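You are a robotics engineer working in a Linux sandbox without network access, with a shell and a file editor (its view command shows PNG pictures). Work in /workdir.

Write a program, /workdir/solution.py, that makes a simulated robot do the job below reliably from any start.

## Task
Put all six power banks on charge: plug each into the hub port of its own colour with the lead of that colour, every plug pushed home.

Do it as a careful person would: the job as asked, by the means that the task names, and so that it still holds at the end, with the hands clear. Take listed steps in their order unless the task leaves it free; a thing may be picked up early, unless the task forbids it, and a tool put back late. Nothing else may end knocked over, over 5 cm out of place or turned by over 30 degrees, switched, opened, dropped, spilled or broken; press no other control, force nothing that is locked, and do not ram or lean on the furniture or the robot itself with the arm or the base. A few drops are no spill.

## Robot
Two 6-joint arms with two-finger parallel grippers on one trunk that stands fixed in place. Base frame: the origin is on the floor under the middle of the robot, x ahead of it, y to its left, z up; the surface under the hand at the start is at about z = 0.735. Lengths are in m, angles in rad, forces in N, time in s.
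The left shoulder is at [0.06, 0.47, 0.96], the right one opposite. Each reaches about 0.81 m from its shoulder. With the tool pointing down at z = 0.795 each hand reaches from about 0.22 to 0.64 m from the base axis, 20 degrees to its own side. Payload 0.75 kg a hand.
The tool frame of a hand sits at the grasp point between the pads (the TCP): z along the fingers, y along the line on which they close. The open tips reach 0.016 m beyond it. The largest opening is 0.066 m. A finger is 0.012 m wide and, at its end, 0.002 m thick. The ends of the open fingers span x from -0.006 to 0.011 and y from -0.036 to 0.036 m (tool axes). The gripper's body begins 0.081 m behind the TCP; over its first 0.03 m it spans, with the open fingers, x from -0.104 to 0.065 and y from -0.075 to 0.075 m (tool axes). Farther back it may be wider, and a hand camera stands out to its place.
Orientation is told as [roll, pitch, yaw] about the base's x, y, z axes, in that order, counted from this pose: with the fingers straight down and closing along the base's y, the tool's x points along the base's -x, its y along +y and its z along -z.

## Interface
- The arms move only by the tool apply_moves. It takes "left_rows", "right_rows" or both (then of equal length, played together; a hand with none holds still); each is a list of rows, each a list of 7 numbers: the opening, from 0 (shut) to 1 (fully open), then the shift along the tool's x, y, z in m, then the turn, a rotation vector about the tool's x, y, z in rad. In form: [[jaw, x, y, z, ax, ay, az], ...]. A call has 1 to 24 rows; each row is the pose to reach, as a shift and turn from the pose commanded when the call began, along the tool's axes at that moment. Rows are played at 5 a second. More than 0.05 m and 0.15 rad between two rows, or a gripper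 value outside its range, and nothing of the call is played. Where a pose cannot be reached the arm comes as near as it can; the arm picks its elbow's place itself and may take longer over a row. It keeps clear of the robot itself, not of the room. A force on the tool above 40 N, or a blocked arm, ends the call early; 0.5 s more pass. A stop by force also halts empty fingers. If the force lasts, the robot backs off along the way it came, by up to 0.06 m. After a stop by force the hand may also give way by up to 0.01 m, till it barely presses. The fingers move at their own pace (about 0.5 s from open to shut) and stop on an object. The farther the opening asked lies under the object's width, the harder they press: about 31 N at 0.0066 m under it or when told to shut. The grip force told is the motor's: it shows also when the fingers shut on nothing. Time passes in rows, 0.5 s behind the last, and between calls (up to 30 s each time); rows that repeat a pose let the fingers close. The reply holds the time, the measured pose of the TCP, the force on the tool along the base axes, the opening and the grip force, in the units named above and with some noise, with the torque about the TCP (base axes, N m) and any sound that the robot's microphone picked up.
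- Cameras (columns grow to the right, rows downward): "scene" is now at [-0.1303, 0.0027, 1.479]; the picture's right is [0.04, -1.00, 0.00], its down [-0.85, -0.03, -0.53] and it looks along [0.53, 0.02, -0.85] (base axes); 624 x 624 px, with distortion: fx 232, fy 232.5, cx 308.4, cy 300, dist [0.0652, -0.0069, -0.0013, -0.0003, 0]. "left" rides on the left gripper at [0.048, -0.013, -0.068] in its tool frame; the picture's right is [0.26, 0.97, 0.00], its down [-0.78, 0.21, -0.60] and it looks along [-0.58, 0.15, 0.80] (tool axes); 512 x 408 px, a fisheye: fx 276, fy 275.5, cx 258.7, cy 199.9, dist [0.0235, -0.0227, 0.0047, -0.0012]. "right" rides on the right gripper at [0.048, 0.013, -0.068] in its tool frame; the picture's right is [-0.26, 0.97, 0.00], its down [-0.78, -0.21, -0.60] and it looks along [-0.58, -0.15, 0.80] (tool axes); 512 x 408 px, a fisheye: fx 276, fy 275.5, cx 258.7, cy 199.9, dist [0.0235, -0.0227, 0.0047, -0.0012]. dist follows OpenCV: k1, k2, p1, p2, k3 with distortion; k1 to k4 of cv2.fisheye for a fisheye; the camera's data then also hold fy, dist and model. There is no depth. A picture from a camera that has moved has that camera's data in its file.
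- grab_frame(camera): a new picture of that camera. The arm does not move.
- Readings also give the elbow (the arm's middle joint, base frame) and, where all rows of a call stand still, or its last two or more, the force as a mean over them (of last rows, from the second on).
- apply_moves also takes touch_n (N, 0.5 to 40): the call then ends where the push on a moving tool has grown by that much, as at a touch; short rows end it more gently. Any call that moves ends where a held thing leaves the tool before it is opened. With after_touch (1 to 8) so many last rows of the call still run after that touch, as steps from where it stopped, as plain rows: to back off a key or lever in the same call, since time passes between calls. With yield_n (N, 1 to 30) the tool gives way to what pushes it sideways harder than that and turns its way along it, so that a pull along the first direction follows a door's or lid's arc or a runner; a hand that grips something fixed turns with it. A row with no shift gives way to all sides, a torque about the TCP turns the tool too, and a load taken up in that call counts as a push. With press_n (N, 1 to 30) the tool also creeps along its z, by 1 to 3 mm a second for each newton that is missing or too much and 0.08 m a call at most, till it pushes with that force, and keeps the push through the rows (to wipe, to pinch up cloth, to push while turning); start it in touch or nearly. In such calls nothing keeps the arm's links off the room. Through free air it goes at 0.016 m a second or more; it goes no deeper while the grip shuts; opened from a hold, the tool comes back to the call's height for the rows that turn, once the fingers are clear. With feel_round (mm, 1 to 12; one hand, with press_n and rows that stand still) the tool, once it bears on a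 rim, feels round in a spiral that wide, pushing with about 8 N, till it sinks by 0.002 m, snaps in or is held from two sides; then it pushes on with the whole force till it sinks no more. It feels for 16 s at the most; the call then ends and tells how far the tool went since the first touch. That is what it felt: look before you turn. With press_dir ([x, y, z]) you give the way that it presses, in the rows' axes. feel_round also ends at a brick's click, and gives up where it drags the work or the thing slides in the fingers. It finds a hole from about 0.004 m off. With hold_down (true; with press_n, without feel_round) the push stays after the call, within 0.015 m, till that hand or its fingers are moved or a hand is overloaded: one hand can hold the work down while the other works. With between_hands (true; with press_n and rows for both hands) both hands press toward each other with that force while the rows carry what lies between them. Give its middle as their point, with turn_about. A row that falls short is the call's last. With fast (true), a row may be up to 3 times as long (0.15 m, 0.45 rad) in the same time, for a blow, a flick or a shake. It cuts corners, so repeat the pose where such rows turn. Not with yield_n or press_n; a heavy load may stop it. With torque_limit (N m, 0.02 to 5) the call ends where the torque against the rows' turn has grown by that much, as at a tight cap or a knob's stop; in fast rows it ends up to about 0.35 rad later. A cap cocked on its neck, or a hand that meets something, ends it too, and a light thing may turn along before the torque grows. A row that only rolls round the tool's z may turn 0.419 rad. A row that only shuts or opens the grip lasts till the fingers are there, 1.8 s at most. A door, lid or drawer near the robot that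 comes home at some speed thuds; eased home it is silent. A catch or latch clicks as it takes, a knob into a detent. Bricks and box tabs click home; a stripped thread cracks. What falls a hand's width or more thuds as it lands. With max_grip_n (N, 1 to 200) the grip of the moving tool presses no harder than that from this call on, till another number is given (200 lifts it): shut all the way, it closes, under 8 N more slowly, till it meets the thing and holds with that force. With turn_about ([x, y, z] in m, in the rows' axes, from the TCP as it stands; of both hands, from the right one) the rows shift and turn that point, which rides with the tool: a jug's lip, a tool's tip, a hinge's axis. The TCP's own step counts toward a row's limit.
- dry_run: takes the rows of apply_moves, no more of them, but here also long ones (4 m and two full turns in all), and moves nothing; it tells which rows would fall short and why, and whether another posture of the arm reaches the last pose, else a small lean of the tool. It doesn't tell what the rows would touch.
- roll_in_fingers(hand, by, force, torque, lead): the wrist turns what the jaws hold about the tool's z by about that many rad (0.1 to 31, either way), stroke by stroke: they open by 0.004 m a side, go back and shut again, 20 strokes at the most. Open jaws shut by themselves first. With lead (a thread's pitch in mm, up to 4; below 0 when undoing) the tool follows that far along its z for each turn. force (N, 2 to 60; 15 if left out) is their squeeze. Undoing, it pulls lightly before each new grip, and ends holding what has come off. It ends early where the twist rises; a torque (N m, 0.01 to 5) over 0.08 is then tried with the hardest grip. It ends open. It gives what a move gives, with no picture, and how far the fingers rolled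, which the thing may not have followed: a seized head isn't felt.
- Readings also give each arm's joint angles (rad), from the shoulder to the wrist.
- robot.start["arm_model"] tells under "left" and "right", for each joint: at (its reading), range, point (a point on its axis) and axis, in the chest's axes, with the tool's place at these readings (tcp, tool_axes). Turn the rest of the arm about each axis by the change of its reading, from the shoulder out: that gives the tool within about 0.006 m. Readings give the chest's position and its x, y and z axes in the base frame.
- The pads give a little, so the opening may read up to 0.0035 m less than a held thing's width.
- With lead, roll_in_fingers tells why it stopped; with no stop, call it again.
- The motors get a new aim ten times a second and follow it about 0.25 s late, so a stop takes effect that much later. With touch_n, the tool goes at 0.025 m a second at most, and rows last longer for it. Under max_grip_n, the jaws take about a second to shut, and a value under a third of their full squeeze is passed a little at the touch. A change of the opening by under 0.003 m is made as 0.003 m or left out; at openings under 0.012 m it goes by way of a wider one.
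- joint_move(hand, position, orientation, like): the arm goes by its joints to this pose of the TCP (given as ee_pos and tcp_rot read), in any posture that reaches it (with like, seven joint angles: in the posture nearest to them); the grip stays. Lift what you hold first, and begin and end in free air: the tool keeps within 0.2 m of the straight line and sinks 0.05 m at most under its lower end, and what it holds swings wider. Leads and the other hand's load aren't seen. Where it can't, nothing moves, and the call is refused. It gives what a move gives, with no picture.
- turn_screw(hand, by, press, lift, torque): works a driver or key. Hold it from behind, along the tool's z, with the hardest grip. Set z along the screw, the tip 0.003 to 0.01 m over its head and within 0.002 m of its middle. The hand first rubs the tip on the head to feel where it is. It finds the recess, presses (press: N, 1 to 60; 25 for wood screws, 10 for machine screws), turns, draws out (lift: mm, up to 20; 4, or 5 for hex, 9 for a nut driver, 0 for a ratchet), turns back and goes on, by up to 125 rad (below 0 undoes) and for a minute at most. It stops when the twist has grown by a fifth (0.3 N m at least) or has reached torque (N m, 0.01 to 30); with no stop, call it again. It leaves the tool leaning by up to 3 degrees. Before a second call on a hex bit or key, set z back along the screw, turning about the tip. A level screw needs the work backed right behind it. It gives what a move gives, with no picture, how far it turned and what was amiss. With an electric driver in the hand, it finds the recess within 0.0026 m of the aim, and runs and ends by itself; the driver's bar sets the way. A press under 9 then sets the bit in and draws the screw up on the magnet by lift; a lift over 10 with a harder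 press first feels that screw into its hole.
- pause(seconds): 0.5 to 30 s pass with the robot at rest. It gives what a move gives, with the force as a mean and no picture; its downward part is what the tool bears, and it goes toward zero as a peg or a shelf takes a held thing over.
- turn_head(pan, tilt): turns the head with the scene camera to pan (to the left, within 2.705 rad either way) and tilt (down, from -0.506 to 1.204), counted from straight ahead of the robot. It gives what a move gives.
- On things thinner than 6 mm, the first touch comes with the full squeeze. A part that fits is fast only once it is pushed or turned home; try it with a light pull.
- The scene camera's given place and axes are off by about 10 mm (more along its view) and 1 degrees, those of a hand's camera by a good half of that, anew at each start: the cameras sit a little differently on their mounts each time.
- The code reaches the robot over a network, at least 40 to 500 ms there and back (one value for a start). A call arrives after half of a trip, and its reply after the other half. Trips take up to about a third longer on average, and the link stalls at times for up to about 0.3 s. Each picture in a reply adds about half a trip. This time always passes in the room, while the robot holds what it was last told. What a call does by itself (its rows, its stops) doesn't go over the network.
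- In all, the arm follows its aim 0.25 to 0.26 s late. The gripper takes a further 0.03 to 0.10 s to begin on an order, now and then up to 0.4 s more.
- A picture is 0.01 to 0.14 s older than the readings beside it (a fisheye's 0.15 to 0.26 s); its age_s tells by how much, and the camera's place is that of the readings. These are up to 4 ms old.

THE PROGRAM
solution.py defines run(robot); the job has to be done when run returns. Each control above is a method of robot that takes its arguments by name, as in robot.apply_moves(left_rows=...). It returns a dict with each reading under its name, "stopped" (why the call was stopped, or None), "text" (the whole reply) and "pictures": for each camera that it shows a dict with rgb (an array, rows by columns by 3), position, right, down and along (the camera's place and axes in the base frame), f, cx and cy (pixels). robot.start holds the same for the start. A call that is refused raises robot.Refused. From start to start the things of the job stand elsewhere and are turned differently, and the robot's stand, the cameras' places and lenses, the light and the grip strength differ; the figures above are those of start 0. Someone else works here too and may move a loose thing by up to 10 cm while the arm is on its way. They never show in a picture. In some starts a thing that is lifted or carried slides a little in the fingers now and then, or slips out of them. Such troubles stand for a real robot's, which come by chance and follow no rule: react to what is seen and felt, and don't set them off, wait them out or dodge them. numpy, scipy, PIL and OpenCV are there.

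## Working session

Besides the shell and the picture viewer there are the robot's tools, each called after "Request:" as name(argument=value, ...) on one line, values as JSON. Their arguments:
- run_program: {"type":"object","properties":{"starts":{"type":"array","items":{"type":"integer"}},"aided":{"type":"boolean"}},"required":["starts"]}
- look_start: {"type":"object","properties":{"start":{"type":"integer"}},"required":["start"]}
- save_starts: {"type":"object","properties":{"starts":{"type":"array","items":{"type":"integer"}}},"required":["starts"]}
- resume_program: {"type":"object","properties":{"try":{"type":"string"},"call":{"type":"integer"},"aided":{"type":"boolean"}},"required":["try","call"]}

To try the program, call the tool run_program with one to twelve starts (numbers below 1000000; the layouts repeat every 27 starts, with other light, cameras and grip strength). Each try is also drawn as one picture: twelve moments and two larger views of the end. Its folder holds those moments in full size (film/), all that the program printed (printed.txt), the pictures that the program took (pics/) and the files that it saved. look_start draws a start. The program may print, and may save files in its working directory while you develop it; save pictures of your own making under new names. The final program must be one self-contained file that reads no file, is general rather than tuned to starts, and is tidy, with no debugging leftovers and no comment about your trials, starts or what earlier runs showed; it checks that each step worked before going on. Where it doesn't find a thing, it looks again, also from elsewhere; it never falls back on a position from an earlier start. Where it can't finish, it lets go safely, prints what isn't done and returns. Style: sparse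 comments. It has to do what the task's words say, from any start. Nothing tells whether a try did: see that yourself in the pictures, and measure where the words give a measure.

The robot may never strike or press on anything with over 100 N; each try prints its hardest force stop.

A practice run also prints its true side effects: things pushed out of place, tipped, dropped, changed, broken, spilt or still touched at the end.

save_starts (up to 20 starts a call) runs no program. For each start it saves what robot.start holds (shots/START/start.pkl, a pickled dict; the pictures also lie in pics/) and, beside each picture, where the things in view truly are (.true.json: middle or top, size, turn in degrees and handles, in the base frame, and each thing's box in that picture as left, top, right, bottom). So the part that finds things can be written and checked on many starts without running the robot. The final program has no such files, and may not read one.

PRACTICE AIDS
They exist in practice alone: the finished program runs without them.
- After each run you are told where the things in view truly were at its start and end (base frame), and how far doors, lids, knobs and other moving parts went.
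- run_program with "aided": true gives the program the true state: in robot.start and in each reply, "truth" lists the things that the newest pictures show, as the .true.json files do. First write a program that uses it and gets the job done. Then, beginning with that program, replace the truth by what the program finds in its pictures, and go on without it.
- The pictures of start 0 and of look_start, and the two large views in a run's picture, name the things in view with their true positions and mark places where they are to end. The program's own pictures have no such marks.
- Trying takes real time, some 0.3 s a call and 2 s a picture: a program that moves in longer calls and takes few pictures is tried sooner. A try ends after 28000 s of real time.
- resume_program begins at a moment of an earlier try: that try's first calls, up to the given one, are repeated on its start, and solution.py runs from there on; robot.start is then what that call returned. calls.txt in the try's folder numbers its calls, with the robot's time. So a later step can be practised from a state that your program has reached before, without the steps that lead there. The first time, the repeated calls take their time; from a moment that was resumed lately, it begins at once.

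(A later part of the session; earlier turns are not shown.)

```bash
cd /workdir; cat src/g_job.py
```

```text
# ---------------------------------------------------------------- the job

KEYS = [(colour, kind) for colour in range(6) for kind in (WIDE, NARROW)]
FORCES = (1.5, 4, 7, 9.5, 12, 14, 16, 18, 20, 22)
HARDEST = 28
BRACE = 13
MOVES = 7
SURE = 3  # a plug that hasn't snapped in counts as home only after hard pushes with so many different grips
GUARD = 25
THREAD = 0.0003
TIP_OVER = 0.75
SLIPS = [(0, 0, 0), (0.004, 0, 0), (-0.004, 0, 0), (0, 0.003, 0), (0, -0.003, 0), (0, -0.006, 0), (0, 0, 0.2), (0, 0, -0.2), (0, 0, 0.45), (0, 0, -0.45)]
Sighting = namedtuple("Sighting", "pose rank crowd")


def plug_outline(pic, X, kind, pad=0.0, grow=0):
    half = BODY[kind] / 2 + pad
    return pic.outline(put(X, corners((-BODY[kind][0] - BOOT[0] - pad, -half[1], -half[2]), (BLADE[kind][0] + pad, half[1], half[2]))), grow)


def crowding(pic, key, X, back):
    """How much of the room that the fingers need is taken by cords or plugs."""
    colour, kind = key
    x, half = -back * BODY[kind][0], girth(X, kind) / 2
    beside = lattice((x - 0.009, half + 0.001, -0.002), (x + 0.009, half + 0.011, -0.002), 0.001)
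    uv = pic.pixels(put(righted(X), np.r_[beside, beside * (1, -1, 1)]))
    shown = pic.sees(uv) & ~pic.lookup(plug_outline(pic, X, kind, grow=2), uv)
    return float((pic.lookup(pic.clutter(), uv)[shown] > 0.5).sum() / max(shown.sum(), 100))


def level_hold(hold, kind):
    """The pads centre a plug and set it square; only its place between them and its pitch are free."""
    back = pose(-0.7 * BODY[kind][0] * EX)
    T = hold @ back
    ahead = T[:3, 0] * (1, 0, 1) / norm(T[[0, 2], 0])
    side = np.sign(T[1, 1]) * EY
    return pose(T[:3, 3] * (1, 0, 1), np.c_[ahead, side, np.cross(ahead, side)]) @ inv(back)


class Job:
    def __init__(self, robot):
        self.robot, self.arms = robot, [Arm(robot, "left"), Arm(robot, "right")]
        self.arms[0].other, self.arms[1].other = self.arms[::-1]
        self.station, self.edge, self.bank_shift = None, 0.28, np.zeros(6)
        self.gripped, self.grip_width = None, 0.0
        self.seen, self.fresh, self.guess, self.hint, self.lines = {}, set(), {}, {}, {}
        self.last = None  #D
        self.offered, self.home, self.unsure = set(), set(), True
        self.tries, self.snags, self.fails, self.proof, self.tugs, self.tips = (Counter() for _ in range(6))
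        self.moves, self.misses, self.landings, self.laid = Counter(), Counter(), Counter(), {key: [] for key in KEYS}

    def room(self, but=None):
        return Room(self.station, (self.home | self.offered) - {but}, self.edge)

    # ------------------------------------------------------------ getting about

    def rest_pose(self, arm):
        return upright((0.36, 0.5 * arm.side, 1.05))

    def travel(self, arm, goal, width, but=None):
        for other in self.arms:
            if other is not arm and norm(gap(other.tool, self.rest_pose(other))[:3]) > 0.05:
                self.go(other, self.rest_pose(other), FULL)
        self.go(arm, goal, width, but)

    def go(self, arm, goal, width, but=None):
        if arm.adrift:
            self.rise(arm)
        way = free_way(arm, goal, max(width, arm.width), self.room(but))
        if way is None:
            raise Snag("found no way for the hand")
        if arm.tool[2, 3] < TABLE + 0.11 and len(way) > 1:
            arm.move(way.pop(0), rest=0)
        arm.move(*way, jaw=width, step=0.04)

    def recover(self):
        """Lets go of what is held, low over the table if it can, and brings the hands clear."""
        for arm in self.arms:
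            arm.adrift |= bool(arm.tool[2, 3] < TABLE + 0.14)
            for step in (self.let_go, self.rise):
                try:
                    step(arm)
                except (Snag, self.robot.Refused):
                    pass

    def let_go(self, arm):
        if arm.jaw > 0:
            return
        try:
            over = put(inv(self.station), put(arm.tool, TIP * EZ))
            drop, beside = max(0, over[2] - 0.012), abs(over[1]) > 0.22
            # A hanging cord is laid out to one side; lowered straight down it would kink.
            aside = min(drop, 0.14) * (np.sign(over[1]) if beside else arm.side) * (arm.width < 0.0045)
            if arm.width > THREAD and (over[0] < -0.035 or beside):
                arm.move(moved(arm.tool, aside * self.station[:3, 1] - drop * EZ), step=0.01, touch_n=20)
        finally:
            arm.open_to(arm.width + 0.01)

    def back_off(self, arm):
        """Draws the fingers back along their length, or as nearly so as the robot's body allows."""
        ways = [arm.tool @ pose(-0.035 * EZ), moved(arm.tool, 0.035 * EZ), moved(arm.tool, (0.012, 0, 0.033))]
        arm.move(ways[np.maximum(arm.strain(ways), 0.85).argmin()], step=0.012)

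    def rise(self, arm):
        if arm.tool[2, 3] < TABLE + 0.14:
            self.back_off(arm)
            arm.move(eased(arm, moved(arm.tool, 0.03 * EX * (body_gap(arm.tool[None])[0] < 0.02)), 0.15))
        if arm.adrift:
            arm.swing(self.rest_pose(arm))

    # ------------------------------------------------------------ setting up

    def calibrate(self, arm):
        """Finds where the hand's camera sits, from pictures of the fingers."""
        for x, y, tilt in ((0.40, 0.40, 0), (0.40, 0.52, 0.2), (0.46, 0.46, 0.6)):
            arm.move(upright((x, y * arm.side, 0.96), 0, tilt))
            shots = []
            for width in (0.036, FULL):
                arm.open_to(width)
                shots.append((arm.look(), arm.width))
            fit = fit_mount(shots, inv(arm.read) @ shots[-1][0].told)
            log('mount', arm.hand, show(inv(fit.pose)), '%.2f' % fit.share)  #D
            if fit.share > 0.8:
                arm.mount = inv(fit.pose)
                return arm.move(self.rest_pose(arm))
        raise Snag("could not find the fingers in their camera's picture")

    def fit_station(self, pic, S, pivot, sigma, rough):
        start = station_search(pic, S, pivot, sigma)[0] if rough else None
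        views = [(pic, pic.cam, lambda M: station_edges(M, self.bank_shift, self.home))]
        return Fit(views, S, pivot, sigma, (8, 5, 3, 2, 1.5), start=start, groups=15, grow=0.4, slack=[(1 + k, EY, 0.0008) for k in range(6)])

    def sight_station(self, pic, rough):
        """The best fit of the station in a picture, from a pose that may be some centimetres off."""
        pivot, sigma, hidden, fits = pose(pic.cam[:3, 3]), np.r_[0.025, 0.025, 0.015, 0.06, 0.06, 0.07], pic.hidden, []
        for S in [rough] + [station_search(pic, rough, pivot, t * sigma, self.home)[0] for t in (1, 0.4)]:
            pic.hidden = hidden.copy()
            self.hide_plugs(pic, S, self.room().plugs, 0.003)
            fits += [self.fit_station(pic, S, pivot, 0.5 * sigma, searched) for searched in (False, True)]
        return max(fits, key=lambda fit: fit.merit)

    def find_station(self):
        """Finds the hub, and squares each arm's readings with it."""
        for arm in self.arms:
            if self.station is not None:
                self.go(arm, self.rest_pose(arm), FULL)
        scene = Picture(self.robot.grab_frame(camera="scene")["pictures"]["scene"])
        score, rough = station_from_afar(scene)
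        if score < 0.4:
            raise Snag("did not find the hub")
        self.station, views = rough, []
        for arm in self.arms:
            for x, y, z in ((-0.03, 0.15, 0.13), (-0.06, 0.17, 0.16), (-0.08, 0.12, 0.13)):
                self.travel(arm, eased(arm, upright(put(rough, (x, y * arm.side, z)), heading(rough), 0.5), 0), FULL)
                fit = self.sight_station(shot(arm, 'station'), rough)
                log('station', arm.hand, '%.2f %d' % (fit.share, fit.count), show(fit.pose), fit.slack * 1e3)  #D
                if fit.share > 0.75 - 0.01 * len(self.home) and fit.count > 70 - 2 * len(self.home):
                    break
            else:
                raise Snag("could not make out the hub's ports")
            self.bank_shift += fit.slack
            views.append((arm.read, inv(fit.pose) @ arm.tool))
        read, local = (np.array([view[k][:2, 3] for view in views]) for k in (0, 1))
        yaw = wrap(np.arctan2(*(read[0] - read[1])[::-1]) - np.arctan2(*(local[0] - local[1])[::-1]))
        self.station = flat(*(read.mean(0) - rot(yaw * EZ)[:2, :2] @ local.mean(0)), TABLE, yaw)
        for arm, (read, local) in zip(self.arms, views):
            T = self.station @ local
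            arm.skew, arm.shift = T[:3, :3] @ read[:3, :3].T, T[:3, 3] - read[:3, 3]
        self.unsure = False
        log('S', show(self.station), [(a.shift * 1e3, rotvec(a.skew) / DEG) for a in self.arms])  #D

    def find_edge(self):
        """The table's front edge is the last sharp rise in brightness on the way to the hub."""
        edges = []
        for y in self.station[1, 3] + np.array([0.08, -0.16]):
            pic, xs = self.view((0.25, y), 0.17, 'edge'), np.arange(0.16, self.station[0, 3] - 0.06, 0.002)
            light, seen = pic.from_above(pic.rgb[..., 2], xs, y + np.linspace(-0.05, 0.05, 41), TABLE)
            rises = np.where(seen[4:] & seen[:-4], (light[4:] + 8) / (light[:-4] + 8), np.nan)
            sharp = (rises > 1.25).sum(1) > np.maximum(0.5 * np.isfinite(rises).sum(1), 8)
            edges.append(xs[1:-3][sharp].max(initial=PLATFORM[1][0] + 0.02))
        self.edge = max(edges)
        log('EDGE', np.array(edges) * 1e3)  #D

    # ------------------------------------------------------------ finding plugs

    def hide_plugs(self, pic, S, keys, pad):
        for key in keys:
            pic.hidden |= plug_outline(pic, S @ port(key), key[1], pad)

    def hide_hub(self, pic):
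        for box in HUB:
            pic.hidden |= pic.outline(put(self.station, corners(np.maximum(box[0], (-1, -1, 0.004)), box[1])))
        self.hide_plugs(pic, self.station, self.room().plugs, 0.004)

    def anchor(self, pic):
        """Corrects a picture's camera pose by the hub, where enough of the hub is in view."""
        hidden = pic.hidden.copy()
        self.hide_plugs(pic, self.station, self.room().plugs, 0.002)
        if pic.sees(pic.pixels(put(self.station, PORT_EDGES[:, :3]))).sum() > 40:
            fit = self.fit_station(pic, self.station, pose(pic.cam[:3, 3]), np.repeat((0.007, 0.03), 3), True)
            if fit.share > 0.7 and fit.count > 50:
                pic.cam = self.station @ inv(fit.pose) @ pic.cam
                SHOTS[-1]['cam'] = pic.cam  #D
        pic.hidden = hidden

    def view(self, spot, height, tag):
        """A picture of a place on the table, from above."""
        options = [(arm, upright((spot[0] - height * np.tan(tilt) + shift, spot[1], TABLE + height), 0, tilt))
                   for tilt, shift in ((0, 0), (-0.25, 0.02), (0.25, -0.01), (0.5, -0.02)) for arm in self.arms]
        costs = [max(arm.strain([T])[0], 0.6) + 0.01 * k + 0.05 * (arm.tool[2, 3] > 1) + (clearance([T], FULL, self.room())[0] < 0.015)
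                 for k, (arm, T) in enumerate(options)]
        arm, T = options[np.argmin(costs)]
        self.travel(arm, eased(arm, T, 0), FULL)
        pic = shot(arm, tag)
        self.anchor(pic)
        return pic

    def glance(self, spot, height, colours):
        """Looks at a place and notes the loose plugs of these colours."""
        pic = self.view(spot, height, 'glance')
        self.hide_hub(pic)
        for colour in colours:
            kinds = [kind for kind in (WIDE, NARROW) if (colour, kind) not in self.room().plugs]
            for at in thick_spots(pic, colour, np.add(spot[:2], (0.04, 0)), 0.2) if kinds else ():
                (score, X), kind = max(((plug_guess(pic, colour, kind, at), kind) for kind in kinds), key=lambda guess: guess[0][0])
                key, rank = (colour, kind), score - norm(X[:3, 3] - pic.cam[:3, 3])
                log('   saw', name(key), '%.2f' % score, X[:2, 3] * 1e3, '%.0f' % (heading(X) / DEG))  #D
                self.hint[colour] = max(self.hint.get(colour, (-1,)), (rank, *at))
                if score > 0.55 and (key not in self.fresh or rank > self.seen[key].rank or rank > 0.55 and norm(X[:2, 3] - self.guess[key]) > 0.035):
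                    self.seen[key] = Sighting(X, rank, min(crowding(pic, key, X, back) for back in (0.45, 0.7)))
                    self.guess[key] = X[:2, 3]
                    self.fresh.add(key)
        return pic

    def viewpoints(self):
        y, near = self.station[1, 3], max(self.edge + 0.08, 0.31)
        side = [(near, 0.2), (near, 0.42), (near + 0.14, 0.45), (near + 0.28, 0.46), (near + 0.28, 0.3), (near + 0.14, 0.28)]
        return [np.array([x, y + sign * dy]) for sign in (1, -1) for x, dy in side] + [np.array([near, y])]

    def clear_view(self, key):
        return key in self.fresh and self.seen[key].rank > 0.5

    def survey(self):
        for spot in self.viewpoints():
            colours = {key[0] for key in KEYS if key not in self.home and not self.clear_view(key)}
            own = {colour for colour in colours if (colour < 3) == (spot[1] > self.station[1, 3])}
            if own:
                self.glance(spot, 0.17, own)

    def locate(self, keys):
        """Looks for a lead's loose plugs where the first of them should be, and then all over the table."""
        key = keys[0]
        self.fresh -= set(keys)
        self.hint.pop(key[0], None)
        guess = self.guess.get(key, put(self.station, (0, 0.3 if key[0] < 3 else -0.3, 0))[:2])
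        spots = sorted(self.viewpoints(), key=lambda spot: norm(spot - guess))
        if len(keys) == 1:
            spots = [spot for spot in spots if norm(spot - (self.station @ port(mate(key)))[:2, 3]) < CORD + 0.05]
        spots, done = [guess - (0.025, 0)] + spots, []
        while spots and not self.clear_view(key) and (len(done) < 4 or not self.fresh & set(keys)):
            rank, *at = self.hint.get(key[0], (0, 0, 0))
            closer = [at + np.array(shift) for shift in ((-0.015, 0), (-0.04, 0.035), (-0.04, -0.035)) if rank > 0.15]
            closer = [spot for spot in closer if all(norm(spot - other) > 0.025 for other in done)]
            done.append(closer[0] if closer else spots.pop(0))
            self.glance(done[-1], 0.14 if closer or len(done) == 1 else 0.17, {key[0]})
        for key in set(keys) - self.fresh:
            self.seen.pop(key, None)

    # ------------------------------------------------------------ choosing the next step

    def loose(self, colour):
        """A lead's plugs that aren't home, the left one first, so that the other stays on the side that is still free."""
        def cost(key):
            if key not in self.seen:
                return 1
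            here, there = (put(inv(self.station) @ self.seen.get(k, self.seen[key]).pose, -0.02 * EX) for k in (key, mate(key)))
            return 0.25 * (here[1] < there[1]) + 0.1 * self.fails[key] + 0.07 * self.tips[key] * on_side(self.seen[key].pose)
        return sorted((key for key in KEYS if key[0] == colour and key not in self.home), key=cost)
< truncated lines 281-633 >
...h)
        log('  %-5s' % tag, self.holdinfo, self.portinfo, 'hold', hold[:3, 3] * 1e3, '%.1f' % (np.arctan2(hold[2, 0], -hold[0, 0]) / DEG), 'tip', show(inv(P) @ arm.tool @ hold @ pose(BLADE[key[1]][0] * EX)))  #D
        return hold, S, P

    def stroke(self, arm, aim, axis):
        """Backs off and comes up to a commanded pose in one even move, so that the joints' friction repeats."""
        back = moved(aim, -STAND_OFF * axis)
        arm.play(steps(arm.aim, back, 0.01, 0.05) + [back] + steps(back, aim, 0.004, 1) + [aim])

    def line_up(self, arm, key, hold, S, P, offset):
        """Brings the tip of the blade into the mouth of the port, bearing only lightly on the rim if it meets that."""
        tip = pose(BLADE[key[1]][0] * EX)
        wanted = lambda depth: P @ pose(np.r_[depth, offset]) @ inv(hold @ tip)
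        lead = lambda: (arm.aim - arm.read)[:3, 3] @ P[:3, 0]
        arm.move(wanted(-0.006), step=0.004)
        free = lead()
        for k in range(9):
            hold, S, P = self.sight(arm, key, hold, S, 'al%d' % k)
            miss = untwist(inv(P @ pose(np.r_[0, offset])) @ arm.tool @ hold @ tip)
            if abs(miss[1:3]).max() < 0.0007 + 0.0001 * k and miss[0] > -0.0015 and norm(miss[3:]) < 0.05 + 0.003 * k:
                return hold, S, P
            change = gap(arm.tool, wanted(0.0005 if k else -0.0005)) * (0.7 if k else 1)
            if lead() > free + 0.0025:
                change[:3] -= max(0, change[:3] @ P[:3, 0] + lead() - free - 0.004) * P[:3, 0]
            self.stroke(arm, pose(arm.aim[:3, 3] + change[:3], rot(change[3:]) @ arm.aim[:3, :3]), P[:3, 0])
        raise Snag(f"could not line up the {name(key)}")

    def push(self, arm, key, P, depth):
        """Pushes straight in, harder while nothing gives and the plug doesn't buckle; tells whether it pushed its hardest."""
        axis, start, lag, snaps = P[:3, 0], arm.read, arm.lag, arm.snaps
        stage, gone, risen = 0, 0.0, 0.0
        while stage < len(FORCES) and arm.snaps == snaps and depth + gone < BLADE[key[1]][0] + 0.006 and -0.003 < risen < 0.0018:
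            if FORCES[stage] > 10 and depth + gone < 0.002 or -arm.force @ axis > HARDEST:
                break
            arm.lean(moved(start, (gone + 0.0005) * axis), FORCES[stage] * axis, lag)
            shift = put(arm.read, 0.013 * EZ) - put(start, 0.013 * EZ)
            log('   push %.1f' % FORCES[stage], shift @ P[:3, :3] * 1e3, 'F', arm.force @ P[:3, :3], *txt(arm))  #D
            stage += shift @ axis - gone < 0.0012
            gone, risen = shift @ axis, shift[2]
        arm.lean(moved(start, gone * axis), -axis, lag)
        return stage == len(FORCES)

    def press_home(self, arm, key, hold, S, P):
        """Pushes till the plug snaps in, three times at most; tells whether it is in far enough to be let go."""
        blade, snaps, firm = BLADE[key[1]][0], arm.snaps, False
        depth = (inv(P) @ arm.tool @ hold)[0, 3] + blade
        try:
            for _ in range(3):
                firm |= self.push(arm, key, P, depth)
                if arm.snaps > snaps:
                    break
                hold, S, P = self.sight(arm, key, hold, S, 'end', True)
                miss = untwist(inv(P) @ arm.tool @ hold @ pose(blade * EX))
                if miss[0] < 0.0011 or abs(miss[1]) > (0.0014 if miss[0] < 0.0035 else 0.003) or abs(miss[2]) > 0.003:
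                    return False
                # Fingertips that reach the plug's face meet the hub before the plug is home; that takes a new grip.
                if put(inv(hold), finger_corner(0, 1, "front", TIP))[0] > -0.002 and arm.snaps == snaps:
                    return miss[0] > 0.5 * blade
                if norm(miss[3:]) > 0.06:
                    self.straighten(arm, key, hold, P)
                depth = max(miss[0], 0.0025)
            else:
                if depth < 0.6 * blade:
                    return False
        except Turned:
            raise
        except Snag as trouble:
            print(trouble)
            firm |= arm.adrift
        self.proof[key] += SURE if arm.snaps > snaps else firm
        return True

    def straighten(self, arm, key, hold, P):
        """Sets a plug that stands in its port square with it."""
        out = (inv(P) @ arm.tool @ hold)[0, 3]
        arm.move(P @ pose(out * EX) @ inv(hold), step=0.004)

    def bear_down(self, arm, colour, spot):
        """Presses on a bank with both fingertips; tells whether they stay on it."""
        self.go(arm, moved(spot, 0.04 * EZ), 0.04)
        spot = moved(spot, bank_offset(shot(arm, 'brace'), self.station, colour))
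        arm.move(moved(spot, 0.015 * EZ), moved(spot, 0.005 * EZ), jaw=0.012, step=0.008)
        lag = arm.lag
        arm.lean(arm.as_read(spot), -4 * EZ, lag)
        arm.lean(arm.read, -BRACE * EZ, lag)
        log('  brace', arm.hand, show(inv(self.station) @ spot @ pose(TIP * EZ)), gap(spot, arm.tool)[:3] * 1e3, arm.force)  #D
        return arm.tool[2, 3] > spot[2, 3] - 0.008

    @contextmanager
    def braced(self, worker, key):
        """Holds the hub down with the other hand where a push toward one of its ends would slide it round."""
        arm = self.arms[worker is self.arms[0]]
        plan = plan_brace(arm, key, self.station) if abs(port(key)[1, 3]) > MIDDLE_PORTS else None
        lift = lambda: arm.move(moved(arm.tool, 0.045 * EZ), step=0.008)
        try:
            for _ in range(2) if plan else ():
                if self.bear_down(arm, *plan):
                    break
                lift()
            yield
        finally:
            if plan and arm.tool[2, 3] < plan[1][2, 3] + 0.02:
                lift()

    def first_sight(self, arm, key, hold):
        """Looks for the port, from other places too where the fingers hide too much of the hub."""
        for shift in ((-0.012, -0.015, 0.01), (-0.02, 0.005, 0.02), (-0.035, -0.01, 0.035)):
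            with suppress(Hidden):
                return self.sight(arm, key, hold, self.station, 'entry', True)
            arm.move(stand_off(key, self.station) @ pose(shift) @ inv(hold), step=0.012)
        return self.sight(arm, key, hold, self.station, 'entry', True)

    def dock(self, arm, key, hold):
        """Puts a held plug into its port and lets go; if it won't enter, it is laid back at its berth."""
        S = self.station
        self.proof[key] = 0
        try:
            hold, S, P = self.first_sight(arm, key, hold)
            self.offered.add(key)
            arm.move(stand_off(key, S) @ inv(hold), step=0.012)
            with self.braced(arm, key):
                with suppress(Hidden):
                    hold, S, P = self.sight(arm, key, hold, S, 'down', True)
                for offset in ((0, 0), (0, 0), (0, 0.0012), (0, -0.0012)):
                    hold, S, P = self.line_up(arm, key, hold, S, P, np.array(offset))
                    if self.press_home(arm, key, hold, S, P):
                        return self.release(arm)
                    arm.move(stand_off(key, S) @ inv(hold), step=0.004)
            raise Snag(f"the {name(key)} did not go in")
        except Snag:
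            if arm.jaw == 0 and arm.width > 0.005:
                X = S @ flat(-0.036, berth(key[0])[1] + 0.028 * (1 - 2 * key[1]), BODY[key[1]][2] / 2, 0)
                way = [stand_off(key, S), S @ port(key) @ pose(-(0.036 + port(key)[0, 3]) * EX), moved(X, 0.02 * EZ)]
                arm.move(*(T @ inv(hold) for T in way), step=0.008)
                self.lay_down(arm, key, hold, X)
            raise

    def redock(self, key, X):
        """Takes a plug that stands part of the way in its port, and pushes it home."""
        log('AGAIN', name(key))  #D
        plan = self.port_plan(key)
        X = self.confirmed(key, self.fit_seated(self.approach(key, plan, X), key)[0])
        arm, hold = plan.arm, self.pick(key, plan, X)
        try:
            with self.braced(arm, key):
                hold, S, P = self.sight(arm, key, hold, self.station, 'again', True)
                self.straighten(arm, key, hold, P)
                self.press_home(arm, key, *self.sight(arm, key, hold, S, 'again'))
        finally:
            self.release(arm)
        self.inspect(key, arm)

    def port_plan(self, key):
        options = [(dock_effort(arm, key, usual_hold(key[1], tilt), self.room(key)) + (tilt - 0.45) ** 2, arm, tilt) for arm in self.arms for tilt in TILTS]
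        cost, arm, tilt = min(options, key=lambda option: option[0])
        return Plan(cost, arm, tilt, False, None, True)

    def inspect(self, key, arm=None):
        """Looks at a port and notes whether its plug is home; tells the plug's pose if it is only part of the way in."""
        plan, X, pushed = self.port_plan(key), None, self.proof[key] >= SURE
        for view in ([None] if arm else []) + [(0.075 - 0.03 * key[1], 0), (0.04, 0.012), (0.04, -0.012), (0.02, 0)]:
            if view:
                arm, at = plan.arm, self.station @ port(key) @ pose(view[1] * EY)
                self.travel(arm, moved(grip_pose(at, key[1], plan.tilt), view[0] * EZ), 0.04, key)
            else:
                arm.open_to(0.04)
            fit, off = self.fit_seated(shot(arm, 'seat'), key)
            if fit.share > 0.55 and fit.count > 12:
                if pushed and off[0, 3] > -0.002 and norm(rotvec(off)) < 0.09:
                    self.home.add(key)
                    self.offered.discard(key)
                    return None
                X, pushed = fit.pose, pushed and X is None
                if not pushed:
                    break
        self.home.discard(key)
        (self.offered.discard if X is None else self.offered.add)(key)
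        self.guess[key] = put(self.station, (-0.05, port(key)[1, 3], 0))[:2]
        self.proof[key] = min(self.proof[key], SURE - 1)
        return X

    # ------------------------------------------------------------ the whole

    def bring(self, key, plan, again=False):
        """Takes a plug from the table to its port, or to a place on the way."""
        log('PLAN', name(key), 'cost %.2f' % plan.cost, plan.arm.hand, plan.tilt, plan.turned, 'dock' if plan.docks else show(inv(self.station) @ plan.goal), 'from', show(inv(self.station) @ self.seen[key].pose))  #D
        self.last = key  #D
        self.fails[key] += not again
        before = self.seen[key].pose
        pic = self.approach(key, plan, before)
        self.hide_plugs(pic, self.station, self.room().plugs, 0.004)
        X = self.confirmed(key, refind_plug(pic, key, before))
        if on_side(X) != on_side(before):
            self.seen[key] = self.seen[key]._replace(pose=X)
            plan = None if again else self.plan(key)
            if plan is None:
                raise Snag(f"found no grip on the {name(key)} as it lies")
            return self.bring(key, plan, True)
        back = min((0.7, 0.55, 0.4, 0.82), key=lambda back: crowding(pic, key, X, back) + 0.03 * abs(back - 0.7))
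        hold = self.pick(key, plan, X, back)
        self.tips[key] += on_side(X)
        self.carry(key, plan, hold)
        self.fails[key] = 0
        if plan.docks:
            self.dock(plan.arm, key, hold)
            self.inspect(key, plan.arm)
        else:
            self.lay_down(plan.arm, key, hold, plan.goal)
            self.laid[key].append(plan.goal)

    def begin(self, colour):
        """Clears a loose lead's lane, brings the lead to its berth, or from there plugs in its first end; tells whether it found a way."""
        view = self.study(colour, lambda: self.berthed(colour))
        for other in self.in_lane(colour):
            log('NOTE', COLOURS[other], 'is in the lane of', COLOURS[colour])  #D
            if self.shift(other, *self.study(other)):
                return True
        key = self.loose(colour)[0]
        direct = self.neat(colour) and self.fails[key] < 2 and plan_direct(self.arms, key, self.seen[key].pose, self.room())
        if direct and self.berthed(colour):
            self.bring(key, direct)
            return True
        arrived = any(self.off_berth(colour, self.seen[end].pose) < 0.12 for end in self.fresh & {key, mate(key)})
        if arrived and self.landings[colour] > 1 + (self.tips[key] + self.tips[mate(key)]) // 2:
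            return False
        log('   lies', *[show(inv(self.station) @ self.seen[k].pose) + ' %.2f' % self.seen[k].crowd for k in self.loose(colour) if k in self.fresh])  #D
        return self.shift(colour, *view, direct)

    def step(self, colour):
        """Brings a lead a step nearer to being plugged in."""
        if self.unsure:
            self.find_station()
        for key in ((colour, WIDE), (colour, NARROW)):
            doubt = self.fails[mate(key)] if key in self.home else key in self.proof and key not in self.seen
            X = self.inspect(key) if doubt or key in self.offered else None
            if X is not None:
                self.last = key  #D
                return self.redock(key, X)
        if colour in self.unplugged() and self.moves[colour] < MOVES and self.begin(colour):
            return
        if self.loose(colour):
            self.locate(self.loose(colour))
            keys = self.loose(colour)
            for key in keys:
                plan = self.plan(key) if key in self.fresh and self.fails[key] % 3 < 2 else None
                if plan:
                    return self.bring(key, plan)
            key = keys[self.tries[colour] % len(keys)]
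            self.last = key  #D
            self.fails[key] += 1
            self.tug(key)

    def attempt(self, action, *args):
        try:
            action(*args)
            return True
        except (Snag, self.robot.Refused) as trouble:
            print(f"{trouble}; trying again")
            self.unsure |= isinstance(trouble, Hidden)
            self.recover()
            return False

    def set_up(self):
        for arm in self.arms:
            arm.move(self.rest_pose(arm))
        for arm in self.arms:
            if arm.mount is None:
                self.calibrate(arm)
        self.find_station()
        self.find_edge()
        self.survey()

    def work(self):
        if not any(self.attempt(self.set_up) for _ in range(3)):
            return
        while self.queue():
            while self.queue():
                colour = self.queue()[0]
                self.tries[colour] += 1
                done = self.attempt(self.step, colour)
                self.snags[colour] = 0 if done else self.snags[colour] + 1
                if done: log('HOME' if self.last in self.home else 'STEP', name(self.last), CALLS[0])  #D
                if sum(self.tries.values()) > len(self.home) + LIMIT[0]: return  #D
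            for key in sorted(self.home):
                any(self.attempt(self.inspect, key) for _ in range(2))
            log('CHECKED', len(self.home), CALLS[0])  #D

    def finish(self):
        self.recover()
        for arm in self.arms:
            self.attempt(self.go, arm, self.rest_pose(arm), FULL)
```

```bash
cd /workdir; sed -n 280,470p src/g_job.py
```

```text
        return sorted((key for key in KEYS if key[0] == colour and key not in self.home), key=cost)

    def queue(self):
        """The unfinished leads from left to right; one that gives much trouble waits till the others are done."""
        return sorted((colour for colour in range(6) if self.loose(colour) and self.tries[colour] < 36),
                      key=lambda colour: self.snags[colour] // 6 + self.tries[colour] // 22)

    def unplugged(self):
        """The leads that lie on the table with both ends."""
        return [colour for colour in range(6) if all(key[0] != colour for key in self.room().plugs)]

    def footprint(self, colour):
        """Points on the table where a lead lies."""
        keys, plugs = [(colour, WIDE), (colour, NARROW)], self.room().plugs
        if plugs >= set(keys):
            return put(self.station, lattice((-0.13, PORT_Y[colour] - 0.06, 0), (0, PORT_Y[colour] + 0.01, 0), 0.015))
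        poses = [self.station @ port(key) if key in plugs else self.seen[key].pose for key in keys if key in plugs or key in self.seen]
        length = 0.04 if colour in self.lines else HAIRPIN
        return np.vstack([put(X, np.outer(np.arange(0.01, -length, -0.01), EX)) for X in poses] + [self.lines.get(colour, np.zeros((0, 3)))])

    def taken(self, colour):
        return np.vstack([np.full((1, 3), 9.0)] + [self.footprint(other) for other in range(6) if other != colour])

    def movable(self):
        return [colour for colour in self.unplugged() if self.moves[colour] < MOVES - 3]

    def comes_near(self, colour, line):
        """Whether a lead may touch this line; one that hasn't been found may lie anywhere."""
        points = self.footprint(colour)
        return not len(points) or KDTree(line).query(points)[0].min() < (0.02 if colour in self.lines else 0.05)

    def in_lane(self, colour):
        """The other loose leads that lie where this one is to go."""
        gaps = {other: box_gap(put(inv(self.station), self.footprint(other)) * (1, 1, 0), *lane(colour)) for other in self.movable()}
        return [other for other in gaps if other != colour and (gaps[other] < 0.002).any()]

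    def neat(self, colour):
        """Whether both plugs of a lead lie flat, side by side and free, and not to the left of their berth."""
        keys = self.loose(colour)
        if not self.fresh >= set(keys):
            return False
        left, right = (inv(self.station) @ self.seen[key].pose for key in keys)
        flat_out = all(abs(heading(X)) < 1.45 and not on_side(X) for X in (left, right)) and (inv(right) @ left)[1, 3] > 0.02
        return flat_out and left[1, 3] < berth(colour)[1] + 0.06 and all(self.seen[key].crowd < 0.08 for key in keys)

    def off_berth(self, colour, X):
        return norm((inv(self.station) @ X)[:2, 3] - berth(colour))

    def berthed(self, colour):
        return self.neat(colour) and self.off_berth(colour, self.seen[self.loose(colour)[0]].pose) < 0.07

    def plan(self, key):
        """A plug on its side is tipped over as it is put down, each time the other way round if both ways are open."""
        X, room, taken = self.seen[key].pose, self.room(), self.taken(key[0])
        if mate(key) in self.seen and mate(key) not in room.plugs:
            taken = np.r_[taken, put(self.seen[mate(key)].pose, PLUG_POINTS)]
        relay = lambda roll: plan_relay(self.arms, key, X, room, taken, self.laid[key], roll)
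        if on_side(X):
            roll = TIP_OVER * (-1) ** self.tips[key]
            return relay(roll) or relay(-roll)
        direct = plan_direct(self.arms, key, X, room)
        if direct and direct.cost < 1.2 + 1.5 * len(self.laid[key]):
            return direct
        other = relay(0)
        return other if other and (not direct or other.cost + 0.3 < direct.cost) else direct

    # ------------------------------------------------------------ taking and carrying

    def approach(self, key, plan, X):
        """Brings the open hand near a plug and takes a picture."""
        grip, width = grip_pose(X, key[1], plan.tilt, plan.turned), girth(X, key[1]) + SPARE
        width = 0.04 if clearance([moved(grip, 0.012 * EZ)], 0.04, self.room(key))[0] > 0.008 else width
        self.travel(plan.arm, hover(grip), width, key)
        return shot(plan.arm, 'mid')

    def confirmed(self, key, fit):
        log(' mid %.2f %d' % (fit.share, fit.count), show(fit.pose))  #D
        if fit.share < 0.55 or fit.count < 20:
            raise Snag(f"the {name(key)} is not where it was")
        return fit.pose

    def pick(self, key, plan, X, back=0.7):
        """Takes a plug that the hand is near, and tells its pose in the tool's axes."""
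        arm, kind, width, edgewise = plan.arm, key[1], girth(X, key[1]), on_side(X)
        above = lambda height: moved(grip_pose(X, kind, plan.tilt, plan.turned, back), height * EZ)
        arm.move(above(0.024), above(0.012))
        pic = shot(arm, 'near')
        fit = fit_plug(pic, key, X, (0.003, 0.003, 0.003, 0.04, 0.05, 0.04), [X, nudged(pic, key, X)])
        log(' near %.2f %d' % (fit.share, fit.count), show(fit.pose), back)  #D
        if fit.share < 0.5 or on_side(fit.pose) != edgewise:
            raise Snag(f"lost sight of the {name(key)}")
        X = fit.pose
        arm.settle(above(0.01), 0.0015, 0.008, jaw=width + SPARE)
        arm.settle(above(0), 0.001, 0.007, step=0.005)
        log(' down', gap(above(0), arm.tool)[:3] * 1e3, arm.force)  #D
        pic = shot(arm, 'open')
        fit = fit_plug(pic, key, X, (0.0012, 0.001, 0.001, 0.02, 0.02, 0.02))
        if fit.share < 0.55:
            fit = fit_plug(pic, key, nudged(pic, key, X), (0.002, 0.001, 0.0015, 0.02, 0.02, 0.04))
        hold = inv(arm.tool) @ righted(fit.pose if fit.share > 0.55 else X)
        arm.open_to(0)
        log(' open %.2f %d' % (fit.share, fit.count), show(hold), 'width', arm.width)  #D
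        if not -0.003 < arm.width - width < -0.0002:
            raise Snag(f"missed the {name(key)}")
        self.gripped, self.grip_width = level_hold(hold, kind), arm.width
        return self.gripped

    def check_grip(self, arm, key):
        if arm.width < self.grip_width - 0.0025:
            self.guess[key] = arm.tool[:2, 3]
            raise Snag(f"the {name(key)} slipped out of the fingers")

    def carry(self, key, plan, hold):
        arm, loose = plan.arm, mate(key) not in self.home
        start = arm.tool @ hold
        way = carry_way(arm, key, hold, start, plan.goal, self.room()) or [moved(arm.tool, 0.012 * EZ)] + plan.way[1:]
        try:
            arm.move(*way[:-1], step=0.015, touch_n=GUARD)
        finally:
            self.guess[key] = arm.tool[:2, 3]
            self.lines.pop(key[0], None)
            if loose:
                self.guess[mate(key)] = towed(self.guess.get(mate(key), start[:2, 3]), [T @ hold for T in way[:-1]], key[1])
        self.check_grip(arm, key)
        log(' carried', arm.force, arm.width)  #D

    def lay_down(self, arm, key, hold, X):
        arm.settle(moved(X @ inv(hold), 0.003 * EZ), 0.002, step=0.012)
        self.offered.discard(key)
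        self.release(arm)
        self.guess[key] = X[:2, 3]

    def release(self, arm):
        arm.open_to(arm.width + 0.011)
        self.back_off(arm)

    def take_cord(self, arm, colour, stretch, grip):
        """Grips a stretch of cord; tells by how much it lay off its expected place."""
        self.travel(arm, moved(grip, 0.03 * EZ), 0.03)
        pic, grid = shot(arm, 'hover'), np.array([(a, b, 0) for a, b in product(np.linspace(-0.025, 0.025, 51), repeat=2)])
        shown = pic.lookup(cv2.GaussianBlur(cv2.dilate(pic.maps[colour], np.ones((3, 3))), (0, 0), 2), pic.pixels(stretch + grid[:, None])).mean(1)
        k = (shown - 5 * np.linalg.norm(grid, axis=1)).argmax()
        if shown[k] < 0.4:
            raise Snag(f"the {COLOURS[colour]} cord is not where it was")
        # A leaning hand keeps the cord by its lower finger; the upper one would pass over it.
        grip = moved(grip, grid[k] + grip[:3, 1] * (1, 1, 0) * np.clip(0.016 * grip[2, 1], -0.004, 0.004))
        arm.settle(moved(grip, 0.02 * EZ), 0.002, 0.01, jaw=CORD_JAW)
        arm.move(moved(grip, (0.007 + abs(grip[2, 1]) * CORD_JAW / 2) * EZ), step=0.005)
        for depth, width in ((0.012, 0.016), (0.003, 0.008), (0.003, 0)):
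            arm.sink(depth)
            arm.open_to(width)
        log('  tug shift %.0f,%.0f %.2f width %.1f' % (*grid[k, :2] * 1e3, shown[k], arm.width * 1e3), gap(grip, arm.tool)[:3] * 1e3, arm.force)  #D
        arm.move(moved(arm.tool, 0.006 * EZ))
        if not THREAD < arm.width < 0.0045:
            raise Snag(f"missed the {COLOURS[colour]} cord")
        return grid[k]

    def study(self, colour, enough=lambda: False):
        """Looks at a loose lead as a whole; gives the picture and the line of its cord."""
        keys, best = [(colour, WIDE), (colour, NARROW)], (False, 0, None, ())
        for shift in ((-0.035, 0), (-0.06, 0), (-0.05, 0.04), (-0.05, -0.04)):
            if not self.seen.keys() & keys:
                self.locate(keys)
            if not self.seen.keys() & keys:
                raise Snag(f"did not find the {COLOURS[colour]} lead")
            spot = self.footprint(colour).mean(0)[:2] + shift
            self.fresh -= set(keys)
            self.lines.pop(colour, None)
            pic = self.glance(spot, 0.17, self.unplugged())
            plugs = [(self.seen[key].pose, key[1]) for key in keys if key in self.fresh]
            if not plugs:
                self.locate(keys)
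                continue
            line, whole = lead_line(pic, colour, plugs, self.edge)
            log('  line', COLOURS[colour], len(line), whole)  #D
            SHOTS[-1]['line'] = line  #D
            if whole:
                self.lines[colour] = line
            if whole and pic.sees(pic.pixels(line[middle(line)]), 8) or enough():
                return pic, line
            best = max(best, (whole, len(line), pic, line), key=lambda view: view[:2])
        return best[2:]

    def shift(self, colour, pic, line, direct=None, waiting=()):
        """Moves a loose lead toward its berth, or first a lead that lies on it; tells whether it found a way.

        direct: a plan for plugging it in from where it lies, for the case that it can't be laid any nearer.
        """
        if len(line) < middle(line) + 5:
            return False
        others = [other for other in self.movable() if other not in (colour, *waiting)]
```

```bash
cd /workdir; sed -n 470,636p src/g_job.py; cat src/h_run.py
```

```text
        others = [other for other in self.movable() if other not in (colour, *waiting)]
        top = lying_on(pic, colour, line, [other for other in others if self.comes_near(other, line)])
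        if top is not None: log('NOTE', COLOURS[top], 'lies on', COLOURS[colour])  #D
        if top is not None and self.shift(top, *self.study(top), None, (colour, *waiting)):
            return True
        before = self.queue()[:self.queue().index(colour)] if colour in self.queue() else self.queue()
        taken = np.vstack([self.taken(colour)] + [put(self.station, lattice(*lane(other), 0.015)) for other in before])
        crowd = cord_crowding([pic], line) + np.random.default_rng(sum(self.tries.values())).random(len(line)) * min(0.1 * self.misses[colour], 0.3)
        ferries = top is None and self.misses[colour] % 3 < 2
        plan = ferries and plan_ferry(self.arms, line, crowd, *places(self.arms, colour, self.room(), taken), self.room())
        key = self.loose(colour)[0]
        if direct and self.off_berth(colour, self.seen[key].pose) < (self.off_berth(colour, plan[3]) + 0.06 if plan else 0.2):
            self.bring(key, direct)
            return True
        pull = plan or self.plan_pull(colour, line[middle(line)])
        if pull:
            self.moves[colour] += 1
            self.misses[colour] += 1
            self.ferry(colour, line, *plan) if plan else self.bring(*pull)
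            self.misses[colour] = 0
        return bool(pull)

    def plan_pull(self, colour, bend):
        """The plug by which to pull a lead a little way, and the plan for it."""
        poses = {key: self.seen[key].pose for key in self.loose(colour) if key in self.fresh}
        plans = [(key, plan_draw(self.arms, key, X, poses.get(mate(key), X), bend, self.room(), self.taken(colour))) for key, X in poses.items()]
        plans = [(key, plan) for key, plan in plans if plan and not on_side(poses[key]) and self.seen[key].crowd < 0.15]
        for key, plan in plans: log('NOTE draw', name(key), '%.2f %.2f' % (plan.cost, self.seen[key].crowd), (plan.goal - poses[key])[:2, 3] * 1e3, 'bend', bend * 1e3)  #D
        return min(plans, key=lambda pull: pull[1].cost + 10 * self.seen[pull[0]].crowd + self.fails[pull[0]], default=None)

    def ferry(self, colour, line, arm, i, way, spot):
        log('FERRY', COLOURS[colour], arm.hand, i, (inv(self.station) @ spot)[:2, 3] * 1e3, '%.0f' % (heading(inv(self.station) @ spot) / DEG))  #D
        self.take_cord(arm, colour, line[i - 8:i + 9], way[0])
        self.lines.pop(colour, None)
        arm.move(moved(arm.tool, gap(*way[:2])[:3]), way[2], step=0.015, touch_n=GUARD)
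        log('  lifted', gap(*way[:2])[:3] * 1e3, arm.force)  #D
        arm.move(way[3], step=0.02, rest=3)
        arm.move(*way[4:], step=0.01)
        slipped = arm.width < THREAD
        self.release(arm)
        self.last = (colour, WIDE)  #D
        for key, y in (((colour, WIDE), 0.028), ((colour, NARROW), -0.028)):
            self.seen[key], self.guess[key], self.fails[key] = Sighting(spot @ pose(y * EY), 0, 0), put(spot, y * EY)[:2], 0
            self.fresh.discard(key)
            self.laid[key].clear()
        if slipped:
            raise Snag(f"the {COLOURS[colour]} lead slipped out of the fingers")
        self.landings[colour] += self.off_berth(colour, spot) < 0.05

    def find_cord(self, key):
        """Pictures of a lead, its cord's line from this plug's end on, and how many points at the start are only guessed."""
        colour, kind = key
        from_mate = mate(key) in self.home and (key not in self.fresh or self.tugs[key] % 2)
        if from_mate:
            X = self.station @ port(mate(key))
            starts, ways = [boot_end(X, 1 - kind)], [-X[:3, 0]]
            front = put(self.station, (-0.06, port(mate(key))[1, 3], 0))[:2]
            spot = front + np.clip((self.guess.get(key, front) - front) / 2, -0.05, 0.05)
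        elif key in self.fresh:
            X = self.seen[key].pose
            starts, ways, spot = [boot_end(X, kind)], [-X[:3, 0]], put(X, -0.08 * EX)[:2]
        elif colour in self.hint:
            spot = np.array(self.hint[colour][1:])
            ways = [rot(a * EZ)[0] for a in np.arange(24) * 15 * DEG]
            starts = [np.r_[spot, CORD_Z] + 0.015 * way for way in ways]
        else:
            raise Snag(f"did not find the {name(key)}")
        spot = spot + np.random.default_rng(self.tugs[key]).uniform(-0.01, 0.01, 2) * min(self.tugs[key] - 1, 3)
        pics = [self.view(spot + shift, 0.17, 'cord') for shift in ((-0.02, 0.055), (0.02, 0), (-0.02, -0.055), (-0.06, 0))]
        line = follow_cord(pics, colour, starts, ways, CORD if from_mate else 0.7 * CORD, self.edge)
        log('  cord', 'from mate' * from_mate, len(line), put(inv(self.station), line[::5]).round(3).tolist())  #D
        if len(line) < (32 if from_mate and self.tugs[key] < 4 else 8):
            raise Snag(f"could not follow the {COLOURS[colour]} cord")
        if not from_mate:
            return pics, line, 0
        guessed = round(CORD / LINK) + 1 - len(line)
        return pics, np.r_[line, line[-1] + np.outer(np.arange(1, guessed + 1), (line[-1] - line[-4]) * (1, 1, 0) / 3)][::-1], guessed

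    def tug(self, key):
        """Draws a plug that can't be gripped out into the open, by its cord."""
        self.tugs[key] += 1
        pics, line, guessed = self.find_cord(key)
        crowd = cord_crowding(pics, line) + np.random.default_rng(self.tugs[key]).random(len(line)) * min(0.3 * (self.tugs[key] - 1), 1)
        crowd[:guessed + 1] = np.inf
        plan = plan_tug(self.arms, key, line, self.room(), self.taken(key[0]), crowd)
        if plan is None:
            raise Snag(f"found no grip on the {COLOURS[key[0]]} cord")
        arm, i, way = plan
        log('TUG', name(key), arm.hand, i, show(inv(self.station) @ way[0]), 'by', (way[-1] - way[0])[:3, 3] * 1e3)  #D
        shift = self.take_cord(arm, key[0], line[max(i - 3, 0):i + 4], way[0])
        way = [moved(T, shift) for T in way]
        arm.move(*way[1:], step=0.006, touch_n=GUARD)
        shot(arm, 'tugged')  #D
        self.release(arm)
        self.guess[key] = line[0, :2] + (way[-1] - way[0])[:2, 3]
        self.fails[key] = 0

    # ------------------------------------------------------------ plugging in

    def fit_hold(self, pic, arm, key, hold):
        """The plug's pose between the pads; where it doesn't fit well, a wider search shows whether it has slid."""
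        X, last, hidden = arm.tool @ self.gripped, arm.tool @ hold, pic.hidden
        pic.hidden = finger_shadow(pic, arm.mount, arm.width, 0, (np.sign(arm.mount[1, 3]),))
        fit = kept = fit_plug(pic, key, X, (0.0012, 0.0003, 0.0012, 0.01, 0.05, 0.01), [last])
        if kept.share < 0.72:
            pivot = last @ pose(-0.7 * BODY[key[1]][0] * EX)
            starts = [pivot @ twist((x, 0, z, 0, pitch, 0)) @ inv(pivot) @ last for x, z, pitch in SLIPS]
            slid = fit_plug(pic, key, X, (0.004, 0.0003, 0.003, 0.01, 0.2, 0.01), starts)
            if slid.merit > kept.merit + 6:
                fit, self.gripped = slid, level_hold(inv(arm.tool) @ slid.pose, key[1])
        pic.hidden = hidden
        self.holdinfo = 'p %d %.2f%s' % (fit.count, fit.share, ' SLID(%.2f)' % kept.share * (fit is not kept))  #D
        if fit.share < 0.38:
            raise Turned(f"the {name(key)} has turned in the fingers")
        return inv(arm.tool) @ fit.pose if fit.share > 0.45 else hold

    def fit_port(self, pic, key, S, rough):
        """The station's pose and the port's; a pose that was seen just before stands where the hand hides too much."""
        self.hide_plugs(pic, S, self.room(key).plugs, 0.002)
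        sigma, fits = np.repeat((0.008, 0.015) if rough else (0.003, 0.006), 3), []
        for spread, searched in ((1, False), (1, True), (2.5, True)):
            fits.append(self.fit_station(pic, S, S @ port(key), spread * sigma, searched))
            fit = max(fits, key=lambda fit: fit.merit)
            if fit.share > 0.7 and (searched or not rough):
                break
        self.portinfo = 's %d %.2f' % (fit.count, fit.share)  #D
        shift = self.bank_shift
        if fit.share > 0.5 and fit.count >= np.interp(fit.share, (0.6, 0.9), (24, 14 if rough else 8)):
            S, shift = fit.pose, shift + fit.slack
        elif rough:
            log(self.portinfo)  #D
            raise Hidden("could not make out the port")
        else: self.portinfo += ' WEAK'  #D
        return S, S @ port(key) @ pose(shift[key[0]] * (key[1] == NARROW) * EY)

    def fit_seated(self, pic, key):
        """The fit of a plug in its port, and its pose in the port's axes."""
        hidden = pic.hidden.copy()
        self.hide_plugs(pic, self.station, [key], 0.003)
        S, P = self.fit_port(pic, key, self.station, True)
        self.follow_hub(S, key)
        others = cv2.erode((np.delete(pic.maps, [key[0], WHITE], 0).max(0) > 0.5).astype(np.uint8), np.ones((3, 3)))
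        pic.hidden = hidden | (cv2.dilate(others, np.ones((7, 7))) > 0)
        fit = fit_plug(pic, key, P, (0.005, 0.0005, 0.0005, 0.02, 0.04, 0.03), [P @ pose(-t * EX) for t in (0, 0.003, 0.006)], True)
        if fit.share < 0.75:
            starts = [P @ twist((-0.004, 0, 0, 0, pitch, yaw)) for pitch in (-0.25, -0.1, 0.1) for yaw in (-0.24, -0.12, 0, 0.12, 0.24)]
            askew = fit_plug(pic, key, P, (0.005, 0.001, 0.001, 0.05, 0.12, 0.15), starts, True)
            fit = askew if askew.merit > fit.merit + 8 else fit
        log('  seat', self.portinfo, 'p %d %.2f' % (fit.count, fit.share), show(inv(P) @ fit.pose))  #D
        return fit, inv(P) @ fit.pose

    def follow_hub(self, S, key):
        """Shifts the station's pose toward a new sight of it; small differences are mostly the arm's own error."""
        old, new = self.station @ port(key), S @ port(key)
        T = between(old, new, np.interp(norm(gap(old, new)[:2]), (0.005, 0.015), (0.25, 0.85)))
        self.station = flat(*T[:2, 3], TABLE + port(key)[2, 3], heading(T)) @ inv(port(key))

    def sight(self, arm, key, hold, S, tag, rough=False):
        """The plug's pose in the hand, the station's pose and the port's, all from one picture."""
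        self.check_grip(arm, key)
        pic = shot(arm, tag, 1)
        hold = self.fit_hold(pic, arm, key, hold)
        pic.hidden |= plug_outline(pic, arm.tool @ hold, key[1], grow=1)
        S, P = self.fit_port(pic, key, S, rough)
        log('  %-5s' % tag, self.holdinfo, self.portinfo, 'hold', hold[:3, 3] * 1e3, '%.1f' % (np.arctan2(hold[2, 0], -hold[0, 0]) / DEG), 'tip', show(inv(P) @ arm.tool @ hold @ pose(BLADE[key[1]][0] * EX)))  #D
        return hold, S, P



def run(robot):
    job = Job(robot)
    job.work()
    job.finish()
    missing = [name(key) for key in KEYS if key not in job.home]
    print("Not plugged in: " + ", ".join(missing) if missing else "All six power banks are on charge.")
```

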